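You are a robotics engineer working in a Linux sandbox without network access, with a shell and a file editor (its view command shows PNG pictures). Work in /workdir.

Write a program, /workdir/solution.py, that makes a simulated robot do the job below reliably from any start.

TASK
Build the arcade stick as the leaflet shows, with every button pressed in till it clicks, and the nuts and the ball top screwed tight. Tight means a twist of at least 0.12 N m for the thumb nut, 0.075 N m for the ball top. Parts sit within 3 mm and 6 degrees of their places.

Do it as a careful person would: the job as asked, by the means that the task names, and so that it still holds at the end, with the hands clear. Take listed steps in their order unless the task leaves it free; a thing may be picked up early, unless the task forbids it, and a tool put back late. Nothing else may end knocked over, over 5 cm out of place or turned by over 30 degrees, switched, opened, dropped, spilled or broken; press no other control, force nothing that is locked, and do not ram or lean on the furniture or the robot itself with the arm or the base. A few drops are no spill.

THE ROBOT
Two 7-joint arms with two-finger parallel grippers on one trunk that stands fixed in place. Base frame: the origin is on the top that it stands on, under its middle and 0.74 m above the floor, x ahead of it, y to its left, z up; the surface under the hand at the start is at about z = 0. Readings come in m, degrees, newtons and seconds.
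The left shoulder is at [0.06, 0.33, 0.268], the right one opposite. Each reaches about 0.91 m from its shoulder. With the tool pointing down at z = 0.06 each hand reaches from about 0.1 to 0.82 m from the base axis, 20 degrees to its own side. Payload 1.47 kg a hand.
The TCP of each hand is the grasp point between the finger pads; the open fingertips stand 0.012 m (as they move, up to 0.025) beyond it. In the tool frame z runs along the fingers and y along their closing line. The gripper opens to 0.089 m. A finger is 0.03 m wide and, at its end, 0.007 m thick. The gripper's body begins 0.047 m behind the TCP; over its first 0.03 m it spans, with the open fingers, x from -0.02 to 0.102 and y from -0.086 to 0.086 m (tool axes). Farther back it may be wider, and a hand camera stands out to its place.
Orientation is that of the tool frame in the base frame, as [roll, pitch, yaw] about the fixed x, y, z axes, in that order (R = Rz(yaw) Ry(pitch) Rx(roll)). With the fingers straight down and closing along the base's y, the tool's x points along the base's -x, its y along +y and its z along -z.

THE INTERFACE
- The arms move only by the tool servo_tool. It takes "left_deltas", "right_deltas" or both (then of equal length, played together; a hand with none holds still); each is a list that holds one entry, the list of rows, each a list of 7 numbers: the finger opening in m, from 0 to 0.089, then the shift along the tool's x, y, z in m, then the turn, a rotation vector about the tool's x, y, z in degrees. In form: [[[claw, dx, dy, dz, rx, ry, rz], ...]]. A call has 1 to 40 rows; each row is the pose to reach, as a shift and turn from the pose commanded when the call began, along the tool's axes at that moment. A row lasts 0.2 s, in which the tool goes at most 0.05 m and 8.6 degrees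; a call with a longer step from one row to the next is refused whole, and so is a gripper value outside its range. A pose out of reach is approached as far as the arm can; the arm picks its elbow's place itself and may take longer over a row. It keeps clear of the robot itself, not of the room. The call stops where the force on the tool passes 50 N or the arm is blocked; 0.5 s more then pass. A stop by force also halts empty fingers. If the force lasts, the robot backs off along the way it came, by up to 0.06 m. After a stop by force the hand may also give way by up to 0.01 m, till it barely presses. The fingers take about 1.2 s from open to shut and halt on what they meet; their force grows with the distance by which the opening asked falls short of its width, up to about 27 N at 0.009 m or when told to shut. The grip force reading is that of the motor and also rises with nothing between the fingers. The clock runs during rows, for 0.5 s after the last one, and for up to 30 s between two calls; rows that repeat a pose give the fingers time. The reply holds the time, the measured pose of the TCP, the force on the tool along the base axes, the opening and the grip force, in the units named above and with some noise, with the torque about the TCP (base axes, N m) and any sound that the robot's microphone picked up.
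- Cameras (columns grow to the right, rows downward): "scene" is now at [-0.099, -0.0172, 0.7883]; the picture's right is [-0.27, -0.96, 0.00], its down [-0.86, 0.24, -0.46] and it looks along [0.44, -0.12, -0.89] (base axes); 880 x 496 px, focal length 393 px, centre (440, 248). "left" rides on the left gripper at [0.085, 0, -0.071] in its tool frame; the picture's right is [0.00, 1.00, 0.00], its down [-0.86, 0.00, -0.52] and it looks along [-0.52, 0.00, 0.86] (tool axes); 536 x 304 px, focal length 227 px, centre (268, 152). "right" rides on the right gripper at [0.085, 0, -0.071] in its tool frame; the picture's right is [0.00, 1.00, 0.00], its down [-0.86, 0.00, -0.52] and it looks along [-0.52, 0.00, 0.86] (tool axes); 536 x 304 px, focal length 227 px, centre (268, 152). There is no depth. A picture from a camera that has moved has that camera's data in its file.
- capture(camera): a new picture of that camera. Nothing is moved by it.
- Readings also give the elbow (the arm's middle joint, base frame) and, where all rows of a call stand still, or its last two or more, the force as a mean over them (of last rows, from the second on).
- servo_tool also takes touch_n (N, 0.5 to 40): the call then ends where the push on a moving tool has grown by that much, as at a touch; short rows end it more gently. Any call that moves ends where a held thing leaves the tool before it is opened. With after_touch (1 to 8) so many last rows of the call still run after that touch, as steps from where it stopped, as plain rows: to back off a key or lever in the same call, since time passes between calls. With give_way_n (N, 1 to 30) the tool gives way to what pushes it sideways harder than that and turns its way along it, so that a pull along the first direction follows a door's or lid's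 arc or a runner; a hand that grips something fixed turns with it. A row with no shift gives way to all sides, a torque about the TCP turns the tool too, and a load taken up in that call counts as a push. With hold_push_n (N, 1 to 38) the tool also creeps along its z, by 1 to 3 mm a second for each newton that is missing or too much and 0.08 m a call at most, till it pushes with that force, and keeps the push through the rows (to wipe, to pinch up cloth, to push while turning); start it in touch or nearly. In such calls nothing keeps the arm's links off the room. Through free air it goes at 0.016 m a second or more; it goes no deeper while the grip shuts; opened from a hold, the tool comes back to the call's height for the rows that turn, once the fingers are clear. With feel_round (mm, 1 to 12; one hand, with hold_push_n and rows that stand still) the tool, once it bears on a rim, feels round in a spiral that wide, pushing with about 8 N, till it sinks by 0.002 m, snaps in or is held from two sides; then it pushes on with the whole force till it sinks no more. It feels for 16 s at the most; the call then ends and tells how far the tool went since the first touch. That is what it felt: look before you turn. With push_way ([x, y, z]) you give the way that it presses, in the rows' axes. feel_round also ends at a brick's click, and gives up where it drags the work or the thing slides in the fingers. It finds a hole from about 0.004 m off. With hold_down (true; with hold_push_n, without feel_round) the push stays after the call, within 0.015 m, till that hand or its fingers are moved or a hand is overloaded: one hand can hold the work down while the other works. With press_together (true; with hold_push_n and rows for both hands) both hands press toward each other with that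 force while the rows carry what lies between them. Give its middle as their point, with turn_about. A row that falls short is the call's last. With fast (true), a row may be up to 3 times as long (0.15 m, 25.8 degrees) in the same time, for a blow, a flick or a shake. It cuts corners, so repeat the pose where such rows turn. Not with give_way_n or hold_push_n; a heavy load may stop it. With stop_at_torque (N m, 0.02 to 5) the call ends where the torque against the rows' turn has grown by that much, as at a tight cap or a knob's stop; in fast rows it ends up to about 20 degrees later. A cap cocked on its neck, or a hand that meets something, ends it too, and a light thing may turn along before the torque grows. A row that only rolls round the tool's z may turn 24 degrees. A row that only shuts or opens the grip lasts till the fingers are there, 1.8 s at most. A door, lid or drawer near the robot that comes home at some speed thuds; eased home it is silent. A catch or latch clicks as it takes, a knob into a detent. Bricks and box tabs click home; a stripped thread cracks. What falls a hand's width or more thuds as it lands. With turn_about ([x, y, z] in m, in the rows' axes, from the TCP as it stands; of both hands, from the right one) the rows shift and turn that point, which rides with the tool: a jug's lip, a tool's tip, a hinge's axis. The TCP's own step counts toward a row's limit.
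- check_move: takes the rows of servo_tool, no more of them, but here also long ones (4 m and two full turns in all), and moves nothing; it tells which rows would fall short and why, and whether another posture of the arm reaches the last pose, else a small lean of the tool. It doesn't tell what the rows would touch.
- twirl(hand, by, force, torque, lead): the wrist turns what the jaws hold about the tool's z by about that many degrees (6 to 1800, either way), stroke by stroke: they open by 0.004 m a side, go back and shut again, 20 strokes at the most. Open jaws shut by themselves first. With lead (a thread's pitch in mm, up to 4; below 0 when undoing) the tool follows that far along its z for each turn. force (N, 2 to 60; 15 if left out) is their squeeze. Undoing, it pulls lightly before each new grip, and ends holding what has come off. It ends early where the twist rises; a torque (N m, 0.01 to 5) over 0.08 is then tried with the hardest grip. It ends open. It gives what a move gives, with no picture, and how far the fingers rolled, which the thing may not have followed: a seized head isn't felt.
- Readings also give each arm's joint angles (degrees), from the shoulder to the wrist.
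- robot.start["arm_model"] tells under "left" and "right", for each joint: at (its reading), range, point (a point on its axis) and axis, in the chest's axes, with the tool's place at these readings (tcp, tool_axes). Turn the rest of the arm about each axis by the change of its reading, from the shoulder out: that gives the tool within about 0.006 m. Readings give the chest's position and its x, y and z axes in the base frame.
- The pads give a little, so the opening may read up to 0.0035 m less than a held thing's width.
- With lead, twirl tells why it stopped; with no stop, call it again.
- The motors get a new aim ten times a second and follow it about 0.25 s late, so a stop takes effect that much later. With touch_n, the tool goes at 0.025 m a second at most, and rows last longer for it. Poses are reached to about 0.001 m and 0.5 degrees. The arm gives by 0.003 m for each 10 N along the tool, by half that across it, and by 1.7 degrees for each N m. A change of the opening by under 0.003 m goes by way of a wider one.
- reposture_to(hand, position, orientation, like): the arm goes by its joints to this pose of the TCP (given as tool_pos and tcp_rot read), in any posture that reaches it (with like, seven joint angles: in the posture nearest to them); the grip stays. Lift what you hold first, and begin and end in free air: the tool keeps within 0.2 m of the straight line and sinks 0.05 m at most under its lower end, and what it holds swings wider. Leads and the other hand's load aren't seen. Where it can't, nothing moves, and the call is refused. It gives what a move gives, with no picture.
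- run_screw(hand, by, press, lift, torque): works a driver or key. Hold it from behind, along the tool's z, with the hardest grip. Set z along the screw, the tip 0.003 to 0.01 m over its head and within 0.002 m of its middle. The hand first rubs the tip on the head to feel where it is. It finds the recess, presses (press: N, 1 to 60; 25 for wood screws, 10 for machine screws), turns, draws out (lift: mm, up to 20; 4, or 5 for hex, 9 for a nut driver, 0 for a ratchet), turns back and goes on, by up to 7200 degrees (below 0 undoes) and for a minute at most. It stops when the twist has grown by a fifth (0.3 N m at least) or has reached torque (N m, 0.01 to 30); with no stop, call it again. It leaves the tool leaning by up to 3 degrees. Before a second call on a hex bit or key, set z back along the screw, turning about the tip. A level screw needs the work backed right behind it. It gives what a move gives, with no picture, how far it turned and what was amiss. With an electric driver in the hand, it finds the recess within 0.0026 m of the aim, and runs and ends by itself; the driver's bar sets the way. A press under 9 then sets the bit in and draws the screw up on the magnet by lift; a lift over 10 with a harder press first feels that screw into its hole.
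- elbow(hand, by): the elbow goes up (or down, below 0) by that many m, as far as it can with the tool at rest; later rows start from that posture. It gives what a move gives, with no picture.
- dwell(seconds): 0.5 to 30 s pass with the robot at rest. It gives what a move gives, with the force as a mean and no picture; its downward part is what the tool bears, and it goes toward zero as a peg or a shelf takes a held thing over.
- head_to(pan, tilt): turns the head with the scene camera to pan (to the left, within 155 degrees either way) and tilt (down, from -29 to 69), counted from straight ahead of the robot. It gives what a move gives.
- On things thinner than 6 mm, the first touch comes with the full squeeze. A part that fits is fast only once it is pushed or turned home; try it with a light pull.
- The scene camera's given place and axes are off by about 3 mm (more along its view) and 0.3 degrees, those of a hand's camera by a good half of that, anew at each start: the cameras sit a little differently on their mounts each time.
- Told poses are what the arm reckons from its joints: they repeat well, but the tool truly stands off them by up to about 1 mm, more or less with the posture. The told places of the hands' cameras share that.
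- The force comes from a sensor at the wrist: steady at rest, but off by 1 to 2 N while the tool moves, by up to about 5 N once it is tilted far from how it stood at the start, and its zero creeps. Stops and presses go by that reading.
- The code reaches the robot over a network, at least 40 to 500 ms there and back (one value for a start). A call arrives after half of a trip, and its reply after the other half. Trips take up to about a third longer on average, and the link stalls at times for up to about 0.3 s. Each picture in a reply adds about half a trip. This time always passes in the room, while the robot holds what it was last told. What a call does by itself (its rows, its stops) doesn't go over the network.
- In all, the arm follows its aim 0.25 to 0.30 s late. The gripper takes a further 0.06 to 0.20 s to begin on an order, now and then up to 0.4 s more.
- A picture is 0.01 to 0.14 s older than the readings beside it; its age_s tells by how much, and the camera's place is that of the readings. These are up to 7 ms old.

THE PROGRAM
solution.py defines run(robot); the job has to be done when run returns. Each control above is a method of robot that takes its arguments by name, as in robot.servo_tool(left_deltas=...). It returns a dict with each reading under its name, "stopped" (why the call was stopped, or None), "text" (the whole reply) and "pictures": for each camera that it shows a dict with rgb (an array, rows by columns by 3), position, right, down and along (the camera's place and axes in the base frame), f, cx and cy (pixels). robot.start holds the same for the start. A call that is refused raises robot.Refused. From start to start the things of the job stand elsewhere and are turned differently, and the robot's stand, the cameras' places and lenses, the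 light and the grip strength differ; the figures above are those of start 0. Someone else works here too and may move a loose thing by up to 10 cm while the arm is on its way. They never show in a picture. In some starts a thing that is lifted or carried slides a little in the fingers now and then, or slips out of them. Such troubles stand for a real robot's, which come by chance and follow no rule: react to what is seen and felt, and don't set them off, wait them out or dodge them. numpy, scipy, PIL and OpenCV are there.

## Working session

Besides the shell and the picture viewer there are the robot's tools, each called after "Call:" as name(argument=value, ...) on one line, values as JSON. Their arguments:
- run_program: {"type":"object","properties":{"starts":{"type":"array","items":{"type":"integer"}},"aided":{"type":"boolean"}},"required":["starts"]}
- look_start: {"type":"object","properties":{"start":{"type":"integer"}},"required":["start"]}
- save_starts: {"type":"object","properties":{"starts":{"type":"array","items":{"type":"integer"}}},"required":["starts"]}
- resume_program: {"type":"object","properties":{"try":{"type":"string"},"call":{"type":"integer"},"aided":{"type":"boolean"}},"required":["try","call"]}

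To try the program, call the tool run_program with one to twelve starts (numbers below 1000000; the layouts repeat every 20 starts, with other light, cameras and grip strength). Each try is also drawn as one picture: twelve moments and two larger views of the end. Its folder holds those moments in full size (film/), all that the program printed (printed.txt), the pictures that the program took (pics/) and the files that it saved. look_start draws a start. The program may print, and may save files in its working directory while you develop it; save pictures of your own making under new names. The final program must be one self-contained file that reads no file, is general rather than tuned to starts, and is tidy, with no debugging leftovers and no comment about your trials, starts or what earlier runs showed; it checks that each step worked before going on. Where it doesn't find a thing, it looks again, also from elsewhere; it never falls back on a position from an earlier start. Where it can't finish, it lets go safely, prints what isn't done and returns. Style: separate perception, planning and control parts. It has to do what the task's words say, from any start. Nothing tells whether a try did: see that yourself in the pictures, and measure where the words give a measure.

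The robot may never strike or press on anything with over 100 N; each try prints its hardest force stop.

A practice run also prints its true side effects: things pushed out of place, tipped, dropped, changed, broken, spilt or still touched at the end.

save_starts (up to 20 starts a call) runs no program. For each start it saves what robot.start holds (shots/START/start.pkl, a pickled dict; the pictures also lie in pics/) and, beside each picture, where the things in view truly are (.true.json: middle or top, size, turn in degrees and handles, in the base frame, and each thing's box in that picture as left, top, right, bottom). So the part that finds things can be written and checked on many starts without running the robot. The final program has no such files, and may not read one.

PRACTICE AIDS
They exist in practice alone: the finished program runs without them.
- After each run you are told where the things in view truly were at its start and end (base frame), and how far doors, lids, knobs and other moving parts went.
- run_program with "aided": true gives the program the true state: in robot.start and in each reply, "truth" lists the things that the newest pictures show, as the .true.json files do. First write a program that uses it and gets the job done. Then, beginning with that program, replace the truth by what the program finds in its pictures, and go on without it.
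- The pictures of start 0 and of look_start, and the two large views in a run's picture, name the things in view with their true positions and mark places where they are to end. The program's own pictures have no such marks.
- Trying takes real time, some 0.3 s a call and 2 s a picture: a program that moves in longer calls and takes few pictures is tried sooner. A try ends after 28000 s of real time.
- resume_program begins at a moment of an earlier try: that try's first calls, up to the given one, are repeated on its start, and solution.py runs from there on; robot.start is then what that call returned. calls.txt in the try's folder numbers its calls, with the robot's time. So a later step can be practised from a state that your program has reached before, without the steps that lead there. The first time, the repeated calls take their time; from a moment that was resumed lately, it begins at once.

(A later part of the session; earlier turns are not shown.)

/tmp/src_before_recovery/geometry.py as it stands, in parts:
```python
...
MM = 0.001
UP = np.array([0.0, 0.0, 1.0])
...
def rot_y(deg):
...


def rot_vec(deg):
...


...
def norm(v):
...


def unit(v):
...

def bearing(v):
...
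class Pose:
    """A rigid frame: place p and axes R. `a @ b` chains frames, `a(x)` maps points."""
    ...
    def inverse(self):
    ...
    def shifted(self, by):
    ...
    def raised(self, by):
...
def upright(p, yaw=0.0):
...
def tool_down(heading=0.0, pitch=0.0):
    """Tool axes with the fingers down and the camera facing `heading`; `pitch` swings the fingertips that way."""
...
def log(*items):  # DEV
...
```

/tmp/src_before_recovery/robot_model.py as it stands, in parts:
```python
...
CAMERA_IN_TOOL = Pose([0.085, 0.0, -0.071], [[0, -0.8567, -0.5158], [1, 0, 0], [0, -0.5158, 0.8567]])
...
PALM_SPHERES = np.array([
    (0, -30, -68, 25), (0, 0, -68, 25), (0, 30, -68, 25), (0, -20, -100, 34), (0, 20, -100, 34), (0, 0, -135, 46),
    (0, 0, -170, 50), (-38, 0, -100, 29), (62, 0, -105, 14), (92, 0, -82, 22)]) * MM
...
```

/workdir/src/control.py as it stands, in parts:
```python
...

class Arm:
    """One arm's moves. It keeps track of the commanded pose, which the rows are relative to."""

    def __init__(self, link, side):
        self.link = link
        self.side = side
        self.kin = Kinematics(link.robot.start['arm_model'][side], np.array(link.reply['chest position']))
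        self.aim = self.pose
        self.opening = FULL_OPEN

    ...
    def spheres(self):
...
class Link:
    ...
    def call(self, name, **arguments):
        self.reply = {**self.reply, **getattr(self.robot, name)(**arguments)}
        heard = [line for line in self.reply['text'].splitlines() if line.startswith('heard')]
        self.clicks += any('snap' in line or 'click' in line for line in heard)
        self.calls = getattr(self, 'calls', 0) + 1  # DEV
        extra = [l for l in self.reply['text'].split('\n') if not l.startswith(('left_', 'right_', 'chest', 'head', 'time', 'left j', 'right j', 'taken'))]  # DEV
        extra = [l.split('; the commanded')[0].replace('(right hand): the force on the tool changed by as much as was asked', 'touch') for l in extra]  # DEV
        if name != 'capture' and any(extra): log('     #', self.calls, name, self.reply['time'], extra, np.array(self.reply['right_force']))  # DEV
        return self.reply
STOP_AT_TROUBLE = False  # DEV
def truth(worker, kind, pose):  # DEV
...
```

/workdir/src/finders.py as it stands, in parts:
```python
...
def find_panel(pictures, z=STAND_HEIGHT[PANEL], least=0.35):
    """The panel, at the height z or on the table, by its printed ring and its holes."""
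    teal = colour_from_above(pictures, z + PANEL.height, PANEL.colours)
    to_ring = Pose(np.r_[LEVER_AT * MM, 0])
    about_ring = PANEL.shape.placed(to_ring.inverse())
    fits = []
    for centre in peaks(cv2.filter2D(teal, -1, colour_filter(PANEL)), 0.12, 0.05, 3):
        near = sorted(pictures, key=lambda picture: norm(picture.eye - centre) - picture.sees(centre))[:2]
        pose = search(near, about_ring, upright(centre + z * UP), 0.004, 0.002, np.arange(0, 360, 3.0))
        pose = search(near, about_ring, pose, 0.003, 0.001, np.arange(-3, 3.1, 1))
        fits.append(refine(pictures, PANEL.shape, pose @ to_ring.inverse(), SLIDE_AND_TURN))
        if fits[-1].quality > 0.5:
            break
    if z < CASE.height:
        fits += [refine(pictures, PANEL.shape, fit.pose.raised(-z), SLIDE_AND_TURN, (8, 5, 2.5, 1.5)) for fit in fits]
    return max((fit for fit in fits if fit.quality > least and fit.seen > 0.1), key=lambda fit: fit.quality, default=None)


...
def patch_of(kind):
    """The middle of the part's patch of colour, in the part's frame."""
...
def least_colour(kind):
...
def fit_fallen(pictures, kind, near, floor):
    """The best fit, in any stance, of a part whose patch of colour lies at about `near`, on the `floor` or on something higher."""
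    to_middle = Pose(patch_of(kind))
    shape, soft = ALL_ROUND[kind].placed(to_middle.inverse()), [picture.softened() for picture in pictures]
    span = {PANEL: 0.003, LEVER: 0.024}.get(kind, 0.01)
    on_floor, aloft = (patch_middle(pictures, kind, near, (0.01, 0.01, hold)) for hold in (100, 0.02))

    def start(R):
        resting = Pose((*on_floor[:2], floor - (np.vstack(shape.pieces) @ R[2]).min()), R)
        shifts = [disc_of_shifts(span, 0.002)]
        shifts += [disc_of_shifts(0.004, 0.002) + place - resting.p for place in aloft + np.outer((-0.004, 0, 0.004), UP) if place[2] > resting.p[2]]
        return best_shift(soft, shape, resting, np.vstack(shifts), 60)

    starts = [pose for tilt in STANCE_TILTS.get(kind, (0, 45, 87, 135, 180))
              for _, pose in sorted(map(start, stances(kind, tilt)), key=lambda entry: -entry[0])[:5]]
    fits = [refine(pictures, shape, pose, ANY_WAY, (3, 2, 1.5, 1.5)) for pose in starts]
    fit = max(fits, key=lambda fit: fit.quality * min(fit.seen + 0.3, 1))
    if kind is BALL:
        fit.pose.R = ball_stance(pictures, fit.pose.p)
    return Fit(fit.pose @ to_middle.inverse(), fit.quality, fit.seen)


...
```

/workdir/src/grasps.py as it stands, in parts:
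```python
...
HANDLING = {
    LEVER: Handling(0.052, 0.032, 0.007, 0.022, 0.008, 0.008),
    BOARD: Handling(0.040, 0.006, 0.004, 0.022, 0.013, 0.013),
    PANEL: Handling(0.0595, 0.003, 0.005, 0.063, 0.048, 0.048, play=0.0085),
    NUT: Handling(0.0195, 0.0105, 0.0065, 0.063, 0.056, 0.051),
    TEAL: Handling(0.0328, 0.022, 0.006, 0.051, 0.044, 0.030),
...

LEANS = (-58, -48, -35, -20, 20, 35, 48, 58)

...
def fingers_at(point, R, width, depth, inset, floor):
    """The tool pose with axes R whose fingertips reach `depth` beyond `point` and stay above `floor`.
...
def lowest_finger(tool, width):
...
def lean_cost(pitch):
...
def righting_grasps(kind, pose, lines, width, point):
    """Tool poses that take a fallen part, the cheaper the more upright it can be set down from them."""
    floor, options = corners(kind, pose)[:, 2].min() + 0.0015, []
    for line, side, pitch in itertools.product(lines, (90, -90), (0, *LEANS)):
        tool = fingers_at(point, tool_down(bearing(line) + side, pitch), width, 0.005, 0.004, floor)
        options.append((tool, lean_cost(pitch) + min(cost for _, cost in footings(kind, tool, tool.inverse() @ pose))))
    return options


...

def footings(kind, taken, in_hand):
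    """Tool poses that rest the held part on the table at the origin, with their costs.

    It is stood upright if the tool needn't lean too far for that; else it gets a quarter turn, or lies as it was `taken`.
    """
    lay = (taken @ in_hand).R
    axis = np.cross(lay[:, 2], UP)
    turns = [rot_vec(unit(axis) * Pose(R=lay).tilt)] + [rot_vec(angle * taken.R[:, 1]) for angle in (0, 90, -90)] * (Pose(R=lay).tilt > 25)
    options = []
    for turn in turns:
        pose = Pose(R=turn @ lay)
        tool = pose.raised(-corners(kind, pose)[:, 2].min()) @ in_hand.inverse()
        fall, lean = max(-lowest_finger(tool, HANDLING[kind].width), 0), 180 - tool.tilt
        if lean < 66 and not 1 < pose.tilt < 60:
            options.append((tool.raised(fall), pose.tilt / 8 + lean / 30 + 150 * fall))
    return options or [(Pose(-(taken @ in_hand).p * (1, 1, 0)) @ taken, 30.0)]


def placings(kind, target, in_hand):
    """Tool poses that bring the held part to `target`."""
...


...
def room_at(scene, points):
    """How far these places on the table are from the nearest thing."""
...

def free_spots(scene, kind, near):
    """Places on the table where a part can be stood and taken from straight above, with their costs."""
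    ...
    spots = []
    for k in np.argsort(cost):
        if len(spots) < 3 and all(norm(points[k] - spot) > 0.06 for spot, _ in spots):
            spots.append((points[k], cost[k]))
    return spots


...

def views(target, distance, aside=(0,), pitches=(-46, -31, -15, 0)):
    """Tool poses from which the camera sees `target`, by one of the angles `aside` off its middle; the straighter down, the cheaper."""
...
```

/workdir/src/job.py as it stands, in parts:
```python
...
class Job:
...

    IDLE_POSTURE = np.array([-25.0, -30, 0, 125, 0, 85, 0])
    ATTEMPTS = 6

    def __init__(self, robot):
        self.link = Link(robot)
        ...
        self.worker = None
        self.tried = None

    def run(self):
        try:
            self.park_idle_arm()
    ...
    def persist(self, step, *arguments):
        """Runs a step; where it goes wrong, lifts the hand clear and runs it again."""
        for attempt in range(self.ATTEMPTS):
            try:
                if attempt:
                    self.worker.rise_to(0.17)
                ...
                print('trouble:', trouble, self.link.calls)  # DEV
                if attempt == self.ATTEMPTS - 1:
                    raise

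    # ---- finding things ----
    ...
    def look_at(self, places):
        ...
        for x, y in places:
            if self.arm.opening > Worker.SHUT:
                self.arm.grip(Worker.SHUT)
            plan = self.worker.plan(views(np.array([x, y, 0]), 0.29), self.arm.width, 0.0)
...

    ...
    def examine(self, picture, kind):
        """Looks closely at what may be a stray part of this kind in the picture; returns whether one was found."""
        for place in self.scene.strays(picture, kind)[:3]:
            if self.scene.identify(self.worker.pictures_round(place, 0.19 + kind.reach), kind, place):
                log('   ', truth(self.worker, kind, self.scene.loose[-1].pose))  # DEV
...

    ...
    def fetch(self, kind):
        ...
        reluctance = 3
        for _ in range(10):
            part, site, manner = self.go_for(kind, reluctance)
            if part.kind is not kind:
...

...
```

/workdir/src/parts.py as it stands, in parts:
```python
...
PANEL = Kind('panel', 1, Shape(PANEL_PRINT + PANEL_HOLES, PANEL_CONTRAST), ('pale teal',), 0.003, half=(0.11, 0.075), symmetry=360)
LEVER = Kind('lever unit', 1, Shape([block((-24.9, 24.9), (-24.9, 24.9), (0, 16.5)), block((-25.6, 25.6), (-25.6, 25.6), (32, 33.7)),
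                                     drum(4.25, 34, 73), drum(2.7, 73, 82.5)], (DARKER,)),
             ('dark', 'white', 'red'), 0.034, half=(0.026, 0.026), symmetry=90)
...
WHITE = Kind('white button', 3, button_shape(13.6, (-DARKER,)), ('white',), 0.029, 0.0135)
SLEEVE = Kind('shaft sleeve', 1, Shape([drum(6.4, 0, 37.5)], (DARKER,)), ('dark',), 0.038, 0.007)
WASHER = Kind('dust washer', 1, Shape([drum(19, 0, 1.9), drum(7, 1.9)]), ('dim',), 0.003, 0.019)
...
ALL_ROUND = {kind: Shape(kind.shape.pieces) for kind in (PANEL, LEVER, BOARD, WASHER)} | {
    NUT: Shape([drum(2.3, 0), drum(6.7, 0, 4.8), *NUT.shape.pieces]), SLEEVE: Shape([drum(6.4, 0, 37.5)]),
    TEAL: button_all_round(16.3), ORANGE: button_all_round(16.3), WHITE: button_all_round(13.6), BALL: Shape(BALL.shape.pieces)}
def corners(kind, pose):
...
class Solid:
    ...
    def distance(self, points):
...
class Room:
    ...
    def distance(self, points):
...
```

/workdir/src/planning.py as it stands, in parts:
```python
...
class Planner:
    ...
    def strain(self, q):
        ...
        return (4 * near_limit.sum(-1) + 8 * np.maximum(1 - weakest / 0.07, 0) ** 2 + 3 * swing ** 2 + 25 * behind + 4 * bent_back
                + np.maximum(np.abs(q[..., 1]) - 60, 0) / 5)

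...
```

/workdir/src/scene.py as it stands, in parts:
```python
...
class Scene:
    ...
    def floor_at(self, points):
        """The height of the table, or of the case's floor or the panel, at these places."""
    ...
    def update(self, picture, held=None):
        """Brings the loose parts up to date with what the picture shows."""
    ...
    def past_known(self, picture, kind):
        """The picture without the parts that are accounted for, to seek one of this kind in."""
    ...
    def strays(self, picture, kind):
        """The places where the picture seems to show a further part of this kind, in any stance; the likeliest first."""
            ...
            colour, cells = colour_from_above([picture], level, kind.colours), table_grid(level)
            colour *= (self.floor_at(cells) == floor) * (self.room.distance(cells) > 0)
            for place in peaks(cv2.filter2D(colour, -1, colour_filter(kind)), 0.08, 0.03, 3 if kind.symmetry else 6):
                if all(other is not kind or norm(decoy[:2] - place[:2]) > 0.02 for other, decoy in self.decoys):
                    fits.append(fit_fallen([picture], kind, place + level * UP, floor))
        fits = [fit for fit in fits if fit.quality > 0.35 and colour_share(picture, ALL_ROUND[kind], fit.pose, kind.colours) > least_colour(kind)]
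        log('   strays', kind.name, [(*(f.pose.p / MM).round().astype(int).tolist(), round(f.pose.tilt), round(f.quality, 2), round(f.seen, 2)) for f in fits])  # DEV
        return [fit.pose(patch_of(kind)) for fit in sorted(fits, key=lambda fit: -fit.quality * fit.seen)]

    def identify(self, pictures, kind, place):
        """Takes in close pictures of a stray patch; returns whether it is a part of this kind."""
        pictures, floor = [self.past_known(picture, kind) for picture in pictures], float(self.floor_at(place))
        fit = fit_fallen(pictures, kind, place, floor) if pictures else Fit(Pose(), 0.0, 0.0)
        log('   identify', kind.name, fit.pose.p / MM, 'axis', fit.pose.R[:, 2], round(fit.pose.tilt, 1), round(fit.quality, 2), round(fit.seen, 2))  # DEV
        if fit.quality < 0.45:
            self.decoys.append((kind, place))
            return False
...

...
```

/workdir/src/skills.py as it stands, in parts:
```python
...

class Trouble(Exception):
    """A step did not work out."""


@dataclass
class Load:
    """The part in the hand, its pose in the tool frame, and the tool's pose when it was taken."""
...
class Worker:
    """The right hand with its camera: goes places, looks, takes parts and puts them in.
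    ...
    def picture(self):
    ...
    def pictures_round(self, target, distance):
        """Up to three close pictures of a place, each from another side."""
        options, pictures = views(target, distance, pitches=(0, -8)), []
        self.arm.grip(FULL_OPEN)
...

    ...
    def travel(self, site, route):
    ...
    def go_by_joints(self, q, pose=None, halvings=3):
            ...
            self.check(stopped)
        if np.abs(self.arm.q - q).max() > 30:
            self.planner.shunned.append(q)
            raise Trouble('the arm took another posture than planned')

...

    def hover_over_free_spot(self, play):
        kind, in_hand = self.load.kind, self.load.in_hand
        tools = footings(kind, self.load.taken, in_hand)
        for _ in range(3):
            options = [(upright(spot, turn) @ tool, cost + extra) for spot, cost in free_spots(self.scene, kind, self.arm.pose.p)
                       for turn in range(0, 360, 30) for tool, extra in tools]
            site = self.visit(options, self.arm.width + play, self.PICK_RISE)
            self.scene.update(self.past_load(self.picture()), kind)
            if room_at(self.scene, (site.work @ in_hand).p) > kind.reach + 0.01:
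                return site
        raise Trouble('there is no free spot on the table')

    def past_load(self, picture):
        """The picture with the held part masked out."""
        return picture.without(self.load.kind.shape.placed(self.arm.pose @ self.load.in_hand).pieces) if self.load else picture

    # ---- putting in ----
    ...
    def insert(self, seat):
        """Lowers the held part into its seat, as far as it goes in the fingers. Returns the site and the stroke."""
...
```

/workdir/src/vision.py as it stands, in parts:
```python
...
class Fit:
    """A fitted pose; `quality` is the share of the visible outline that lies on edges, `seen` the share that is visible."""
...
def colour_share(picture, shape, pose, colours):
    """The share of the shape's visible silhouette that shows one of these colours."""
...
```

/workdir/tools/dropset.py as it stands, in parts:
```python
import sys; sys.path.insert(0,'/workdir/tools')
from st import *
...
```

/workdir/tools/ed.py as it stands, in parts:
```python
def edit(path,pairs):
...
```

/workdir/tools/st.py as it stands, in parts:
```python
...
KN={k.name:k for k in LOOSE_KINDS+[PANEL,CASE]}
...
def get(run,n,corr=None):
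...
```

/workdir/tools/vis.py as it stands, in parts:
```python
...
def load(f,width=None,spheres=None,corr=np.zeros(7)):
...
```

View /workdir/view/m.png

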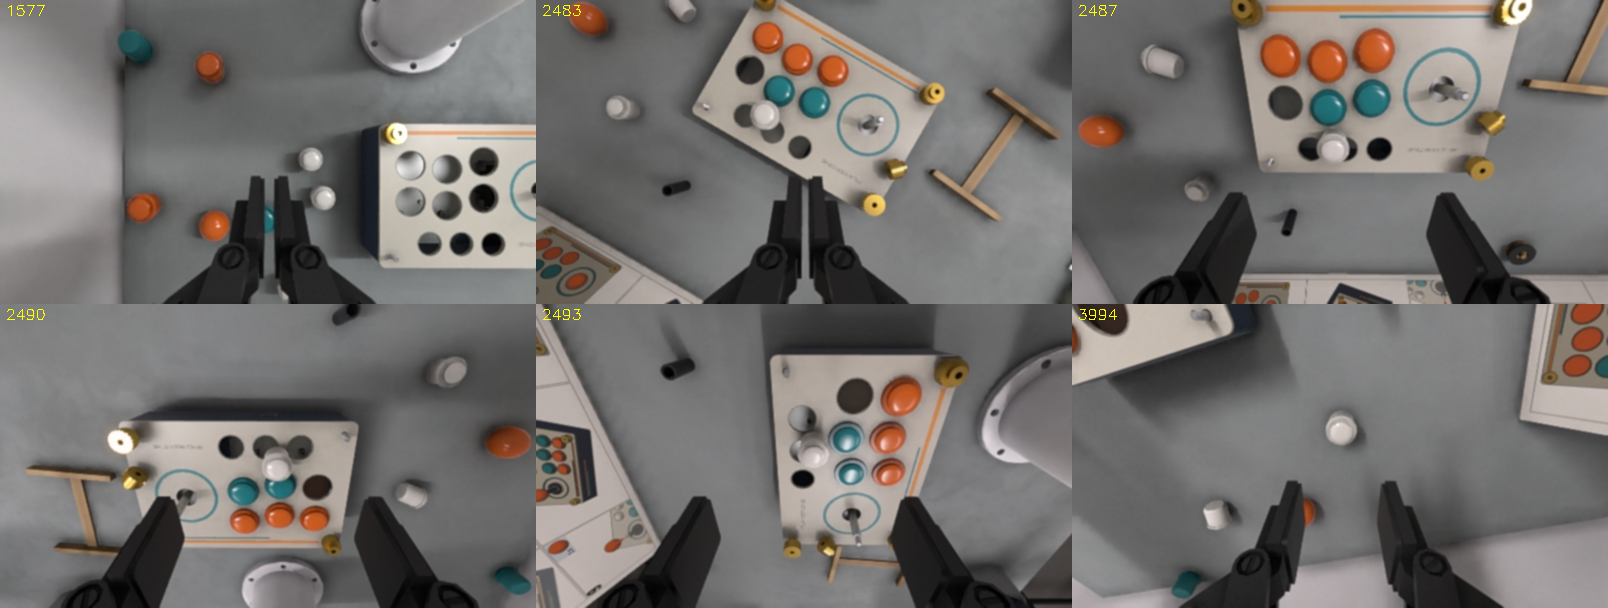

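```bash
cd /workdir && python3 - <<'E'
import sys; sys.path.insert(0,'/workdir/tools')
from ed import edit
edit('finders.py',[
('''span = {PANEL: 0.003, LEVER: 0.024}.get(kind, 0.01)''','''span = {PANEL: 0.003, LEVER: 0.026, WHITE: 0.026, SLEEVE: 0.018, WASHER: 0.018}.get(kind, 0.01)'''),
('''    starts = [pose for tilt''','''    def worth(fit):
        rest = fit.pose(np.vstack(shape.pieces))[:, 2].min() - floor
        return fit.quality * min(fit.seen + 0.3, 1) * np.interp(rest, (-0.005, -0.002, 0.002, 0.004), (0.5, 1, 1, 0.88))

    starts = [pose for tilt'''),
('''    fit = max(fits, key=lambda fit: fit.quality * min(fit.seen + 0.3, 1))
''','''    fit = max(fits, key=worth)
'''),
('''    return Fit(fit.pose @ to_middle.inverse(), fit.quality, fit.seen)''','''    return Fit(fit.pose @ to_middle.inverse(), worth(fit), fit.seen)'''),
])
edit('scene.py',[
('''(self.room.distance(cells) > 0)''','''(self.room.distance(cells) > 0.005)'''),
('''        fits = [fit for fit in fits if fit.quality > 0.35 and colour_share(picture, ALL_ROUND[kind], fit.pose, kind.colours) > least_colour(kind)]
''','''        fits = [fit for fit in fits if fit.quality > 0.35 and self.room.distance(fit.pose(patch_of(kind))) > 0
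                and colour_share(picture, ALL_ROUND[kind], fit.pose, kind.colours) > least_colour(kind)]
'''),
('''        return [fit.pose(patch_of(kind)) for fit in sorted(fits, key=lambda fit: -fit.quality * fit.seen)]
''','''        return [fit.pose(patch_of(kind)) for fit in sorted(fits, key=lambda fit: -fit.quality * fit.seen)]

    def is_decoy(self, kind, place):
        return any(other is kind and norm(decoy[:2] - place[:2]) < 0.012 for other, decoy in self.decoys)
'''),
('''                if all(other is not kind or norm(decoy[:2] - place[:2]) > 0.02 for other, decoy in self.decoys):
                    fits.append(''','''                fits.append('''),
('''        if fit.quality < 0.45:
            self.decoys''','''        if fit.quality < 0.43 or fit.seen < 0.4:
            self.decoys'''),
])
edit('grasps.py',[
('LEANS = (-58, -48, -35, -20, 20, 35, 48, 58)','LEANS = (-58, -53, -48, -35, -20, 20, 30, 36, 48)'),
('''lean_cost(pitch) + min(cost for _, cost in footings(kind, tool, tool.inverse() @ pose))))''','''lean_cost(pitch) + footings(kind, tool, tool.inverse() @ pose)[0][1]))'''),
(('def footings(','def placings'),'''def footings(kind, taken, in_hand):
    """Tool poses that let the held part go on the table at the origin, with their costs; the best first.

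    It is stood upright if the hand stays clear of the table for that; else it gets a quarter turn, or lies as it was `taken`.
    """
    lay = taken @ in_hand
    turns = [unit(np.cross(lay.R[:, 2], UP)) * lay.tilt] + [angle * taken.R[:, 1] for angle in (0, 90, -90) if lay.tilt > 25]
    options = []
    for turn in turns:
        pose = Pose(R=rot_vec(turn) @ lay.R)
        tool = pose.raised(-corners(kind, pose)[:, 2].min()) @ in_hand.inverse()
        palm = (tool(PALM_SPHERES[:, :3])[:, 2] - PALM_SPHERES[:, 3]).min()
        fall, lean = max(-lowest_finger(tool, HANDLING[kind].width), 0.018 - palm, 0), 180 - tool.tilt
        if not turn.any() or lean < 59 and fall < 0.014 and not 1 < pose.tilt < 60:
            options.append((tool.raised(fall), pose.tilt / 5 + lean / 30 + 200 * fall))
    return sorted(options, key=lambda option: option[1]) or [(taken.shifted(-lay.p * (1, 1, 0)), 40.0)]


'''),
('''        if len(spots) < 3 and''','''        if len(spots) < count and'''),
('''def free_spots(scene, kind, near):''','''def free_spots(scene, kind, near, count):'''),
('''    for line, side, pitch in itertools.product(lines, (90, -90), (0, *LEANS)):
        tool = fingers_at(point, tool_down(bearing(line) + side, pitch), width, 0.005, 0.004, floor)
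        options.append((tool, lean_cost(pitch) + footings(kind, tool, tool.inverse() @ pose)[0][1]))
''','''    for line, side, pitch, aside in itertools.product(lines, (90, -90), (0, *LEANS), (0, 0.01, -0.01) if kind.symmetry else (0,)):
        tool = fingers_at(point + aside * np.cross(UP, line), tool_down(bearing(line) + side, pitch), width, 0.005, 0.004, floor)
        options.append((tool, lean_cost(pitch) + 300 * abs(aside) + footings(kind, tool, tool.inverse() @ pose)[0][1]))
'''),
(('def views(',None),'''def views(target, distance, aside=(0,), best_pitch=-31):
    """Tool poses from which the camera sees `target`, by one of the angles `aside` off its middle, with their costs."""
    options = []
    for heading, pitch, angle in itertools.product(range(0, 360, 30), (-46, -31, -15, 0), aside):
        R = tool_down(heading, pitch)
        camera = Pose(R=R) @ CAMERA_IN_TOOL
        cost = abs(pitch - best_pitch) / 10 + abs(angle) / 12 + abs(best_pitch) / 10 * abs(np.sin(np.radians(heading)))
        options.append((Pose(target - distance * camera.R @ rot_y(angle)[:, 2] - camera.p, R), cost))
    return options
'''),
])
edit('planning.py',[
('''                + np.maximum(np.abs(q[..., 1]) - 60, 0) / 5)''','''                + np.maximum(np.abs(q[..., 1]) - 60, 0) / 5 + np.maximum(8 - np.abs(q[..., 1]), 0) / 5)'''),
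])
edit('skills.py',[
('''views(target, distance, pitches=(0, -8)), []''','''views(target, distance, (0, -32, 32), best_pitch=0), []'''),
('''        if np.abs(self.arm.q - q).max() > 30:
''','''        if norm(np.subtract(*self.arm.kin.spheres([self.arm.q, q], PALM_SPHERES)[0])).max() > 0.08:
'''),
(('    def hover_over_free_spot','    def past_load'),'''    def hover_over_free_spot(self, play):
        kind, in_hand = self.load.kind, self.load.in_hand
        for _ in range(3):
            spots = free_spots(self.scene, kind, self.arm.pose.p, 3 if kind not in self.scene.upset else 7)
            plans = (self.plan([(upright(spot, turn) @ tool, cost) for spot, cost in spots for turn in range(0, 360, 30)],
                               self.arm.width + play, self.PICK_RISE) for tool, _ in footings(kind, self.load.taken, in_hand))
            plan = next(filter(None, plans), None)
            if plan is None:
                break
            site = self.travel(*plan)
            self.scene.update(self.past_load(self.picture()), kind)
            if room_at(self.scene, (site.work @ in_hand).p) > kind.reach + 0.01:
                return site
        raise Trouble('there is no free spot on the table')

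'''),
('''class Trouble(Exception):
    """A step did not work out."""


''',''),
])
edit('control.py',[
('''class Arm:
''','''class Trouble(Exception):
    """A step did not work out."""


class Arm:
'''),
('''        self.calls = getattr(self, 'calls', 0) + 1  # DEV
''','''        self.calls = getattr(self, 'calls', 0) + 1  # DEV
        if self.reply['time'] > TIME_CAP: raise SystemError('time cap')  # DEV
'''),
('STOP_AT_TROUBLE = False  # DEV','TIME_CAP = 2200  # DEV'),
])
edit('job.py',[
('''    ATTEMPTS = 6
''','''    ATTEMPTS = 6
    PATIENCE = 600.0
'''),
('''        self.tried = None

''','''        self.tried = None
        self.deadline = 0.0

'''),
('''        for attempt in range(self.ATTEMPTS):
            try:
''','''        self.deadline = self.link.reply['time'] + self.PATIENCE
        for attempt in range(self.ATTEMPTS):
            try:
'''),
('''                if attempt == self.ATTEMPTS - 1:
                    raise
''','''                if attempt == self.ATTEMPTS - 1 or self.link.reply['time'] > self.deadline:
                    raise

    def mind_the_time(self):
        if self.link.reply['time'] > self.deadline:
            raise Trouble('a step makes no headway')
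'''),
('''            if self.arm.opening > Worker.SHUT:
''','''            self.mind_the_time()
            if self.arm.opening > Worker.SHUT:
'''),
('''        for place in self.scene.strays(picture, kind)[:3]:
            if self.scene.identify(''','''        fresh = (place for place in self.scene.strays(picture, kind) if not self.scene.is_decoy(kind, place))
        for place in itertools.islice(fresh, 2):
            if self.scene.identify('''),
('''        for _ in range(10):
            part, site''','''        for _ in range(8):
            part, site'''),
])
E
cat > tools/fallen_bench2.py <<'E'
"""Re-fits every examine of a run (pictures between 'strays' and 'identify')."""
from dropset import *
import re
def examines(run):
    ns=[]; last=None
    for l in open(f'/workdir/runs/{run}/log.txt'):
        if l.startswith('  picture'): ns.append(int(l.split()[1]))
        if l.startswith('   strays'): first=ns[-1]; ns=[]
        m=re.match(r'   identify (.*?) \[(.*?)\].*\] ([\d.]+) ([\d.]+) ([\d.]+)',l)
        if m:
            if ns: yield KN[m.group(1)],np.array(m.group(2).split(),float)*MM,float(m.group(3)),float(m.group(4)),ns[-3:],first
            ns=[]
if __name__=='__main__':
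    run=sys.argv[1]; seen=collections=__import__('collections').Counter()
    for kind,p0,tilt,q,ns,first in examines(run):
        if len(sys.argv)>2 and sys.argv[2] not in kind.name: continue
        ps=[get(run,n) for n in ns]; sc=ps[-1].scene
        T=[t for p in ps for t in p.truth if t['name'].endswith(kind.name)]
        t=min(T,key=lambda t:norm(np.array(t['centre'][:2])-p0[:2]),default=None)
        real=t is not None and norm(np.array(t['centre'][:2])-p0[:2])<.04
        key=(kind.name,t['tilt'],t['centre'][2]>.04) if real else (kind.name,'decoy'); seen[key]+=1
        if seen[key]>(4 if real else 7): continue
        place=p0+(0,0,.01*(tilt<100)); floor=float(sc.floor_at(place)); t0=time.time()
        fit=fit_fallen([sc.past_known(p,kind) for p in ps],kind,place,floor)
        mid=corners(kind,fit.pose); mid=(mid.min(0)+mid.max(0))/2
        print(ns[0],f"{kind.name:14s} was {tilt:5.1f} {q:.2f} now {fit.pose.tilt:5.1f} q {fit.quality:.2f} seen {fit.seen:.2f} {time.time()-t0:.1f}s",*(('true',t['tilt'],(mid-t['centre'])/MM) if real else ('DECOY',mid/MM)))
E
timeout 500 python3 tools/fallen_bench2.py 033_start45
```

```text
61 lever unit     was   0.5 0.72 now   0.4 q 0.72 seen 1.00 1.2s true 0 [-0.25 -1.02 -1.2 ]
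112 encoder board  was 179.2 0.70 now 179.2 q 0.70 seen 0.78 1.7s true 180 [-0.41 -0.59 -0.09]
371 thumb nut      was  89.3 0.61 now  89.3 q 0.61 seen 1.00 0.5s true 90 [ 0.79 -1.45  0.38]
400 thumb nut      was  89.2 0.62 now  89.4 q 0.62 seen 1.00 0.5s true 90 [ 0.8  -2.42  0.05]
430 thumb nut      was  88.8 0.59 now  88.9 q 0.59 seen 1.00 0.4s true 90 [ 1.76 -2.08  0.02]
515 thumb nut      was   2.2 0.73 now 179.8 q 0.69 seen 1.00 0.4s true 180 [ 0.43 -1.38 -0.27]
544 thumb nut      was   1.9 0.73 now 179.8 q 0.67 seen 1.00 0.5s DECOY [ 230.25 -541.18    8.11]
606 thumb nut      was 178.9 0.63 now 178.9 q 0.62 seen 0.98 0.5s true 180 [-0.2  -0.16 -0.54]
635 thumb nut      was   2.4 0.70 now 179.2 q 0.64 seen 1.00 0.5s true 180 [ 0.55 -0.69  0.07]
679 thumb nut      was  89.2 0.55 now  89.1 q 0.56 seen 1.00 0.5s true 90 [ 1.24 -1.94  0.34]
1514 thumb nut      was   0.7 0.91 now 179.6 q 0.39 seen 0.13 0.4s true 180 [ 0.01 -1.32 -0.98]
1636 teal button    was  83.8 0.62 now  84.1 q 0.62 seen 1.00 0.5s true 84 [ 0.87 -1.59  0.73]
1665 teal button    was  85.0 0.68 now  85.1 q 0.67 seen 1.00 0.5s true 84 [ 0.14 -2.39 -0.37]
1694 teal button    was  85.6 0.72 now  88.5 q 0.68 seen 1.00 0.5s true 84 [-0.16 -2.62 -1.1 ]
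1723 teal button    was  84.9 0.71 now  85.0 q 0.71 seen 1.00 0.5s true 84 [-0.33 -2.16 -0.26]
1897 teal button    was   1.9 0.61 now   1.8 q 0.60 seen 1.00 0.5s true 0 [ 0.22 -1.09 -0.48]
2199 orange button  was   1.3 0.61 now   0.9 q 0.61 seen 0.84 0.3s true 0 [ 0.96 -0.75  0.63]
2227 orange button  was   2.9 0.62 now   2.9 q 0.62 seen 1.00 0.5s true 0 [ 0.37 -1.34 -0.34]
2287 orange button  was   1.0 0.60 now   1.3 q 0.62 seen 1.00 0.5s true 0 [ 0.49 -0.88 -0.81]
2325 orange button  was  79.9 0.52 now  78.9 q 0.53 seen 0.98 0.5s true 84 [-0.27 -1.55  1.12]
2354 orange button  was   2.0 0.62 now   2.0 q 0.62 seen 1.00 0.5s true 0 [ 0.54 -1.38 -0.96]
2425 orange button  was   2.7 0.54 now   2.7 q 0.55 seen 0.99 0.5s true 0 [ 0.13 -0.38  0.62]
2487 white button   was  46.7 0.35 now   0.8 q 0.55 seen 0.82 0.8s true 0 [ 0.37 -0.8  -0.75]
2497 white button   was 139.9 0.24 now  52.5 q 0.29 seen 1.00 0.9s DECOY [ 563.04 -373.13   14.98]
2507 white button   was  86.2 0.27 now  93.2 q 0.33 seen 1.00 0.8s DECOY [ 556.66 -454.51   12.03]
2521 white button   was  82.4 0.63 now  83.0 q 0.62 seen 1.00 0.9s true 84 [-0.16  0.5   0.74]
2550 white button   was  92.1 0.50 now  79.1 q 0.66 seen 1.00 0.9s true 84 [ 0.5  -1.06  1.13]
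2579 white button   was  78.3 0.63 now  78.3 q 0.62 seen 1.00 0.8s true 84 [ 0.14 -0.35  1.09]
2608 white button   was  78.3 0.66 now  79.2 q 0.66 seen 1.00 0.8s true 84 [ 0.17 -0.6   0.51]
4016 white button   was   4.2 0.61 now   4.2 q 0.61 seen 1.00 0.9s true 0 [ 0.43 -0.29  0.57]
4063 white button   was  89.0 0.37 now  88.9 q 0.34 seen 1.00 0.8s DECOY [268.03 121.67  10.98]
4073 white button   was  45.5 0.19 now 175.3 q 0.23 seen 0.44 0.9s DECOY [ 203.81 -184.78   62.74]
4083 white button   was  50.9 0.23 now  53.1 q 0.45 seen 1.00 0.9s DECOY [ 318.39 -297.98   65.36]
4982 white button   was 137.9 0.38 now  42.4 q 0.50 seen 1.00 0.4s DECOY [ 144.31 -300.4    17.82]
4989 white button   was  93.4 0.24 now  92.6 q 0.22 seen 1.00 0.9s DECOY [199.07 295.91  11.17]
6780 shaft sleeve   was   0.2 0.97 now   0.2 q 0.97 seen 1.00 0.4s true 0 [ 0.58 -0.57 -0.09]
6831 dust washer    was   0.9 0.89 now   1.0 q 0.89 seen 1.00 0.2s true 0 [ 0.59 -1.5  -0.25]
6882 ball top       was   0.0 0.79 now   0.0 q 0.79 seen 1.00 0.0s true 0 [ 0.65 -1.23  0.42]
```

```bash
cd /workdir && wc -l src/*.py && ls tools exp runs | head -100
```

```text
   129 src/control.py
   263 src/finders.py
    97 src/geometry.py
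   208 src/grasps.py
   215 src/job.py
    84 src/kin.py
   157 src/parts.py
   183 src/planning.py
   143 src/robot_model.py
   286 src/scene.py
   383 src/skills.py
   279 src/vision.py
  2427 total
exp:
drops.py
probe.py
slips.py

runs:
002_start1
003_start0
004_start4
005_start0
006_start0
007_start0
008_start14
008_start3
008_start5
008_start7
009_start0
010_start0
011_start0
012_start0
013_start0
014_start0
015_start0
016_start0
017_start0
018_start20
018_start21
018_start22
018_start29
019_start40
019_start42
020_start42
021_start42
022_start40
022_start41
022_start42
022_start43
023_start44
023_start45
023_start48
023_start59
024_start48
025_start0
026_start2
027_start46
027_start47
027_start50
027_start51
027_start52
027_start53
027_start54
027_start55
027_start56
027_start57
027_start58
028_start65
028_start68
028_start76
028_start79
029_start2
030_start2
031_start65
031_start68
031_start75
031_start76
032_start10
032_start11
033_start45

tools:
__pycache__
alltruth.py
bench.py
build.py
bundle.py
carve.py
carve_plan.pkl
carve_run.py
common.py
crop.py
dev.py
digest.sh
dims.py
dropset.py
ed.py
exp.py
fallen_bench.py
fallen_bench2.py
lay.py
layouts.py
mont.py
overlay_arm.py
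par.sh
reach.py
st.py
truths.py
vis.py
```

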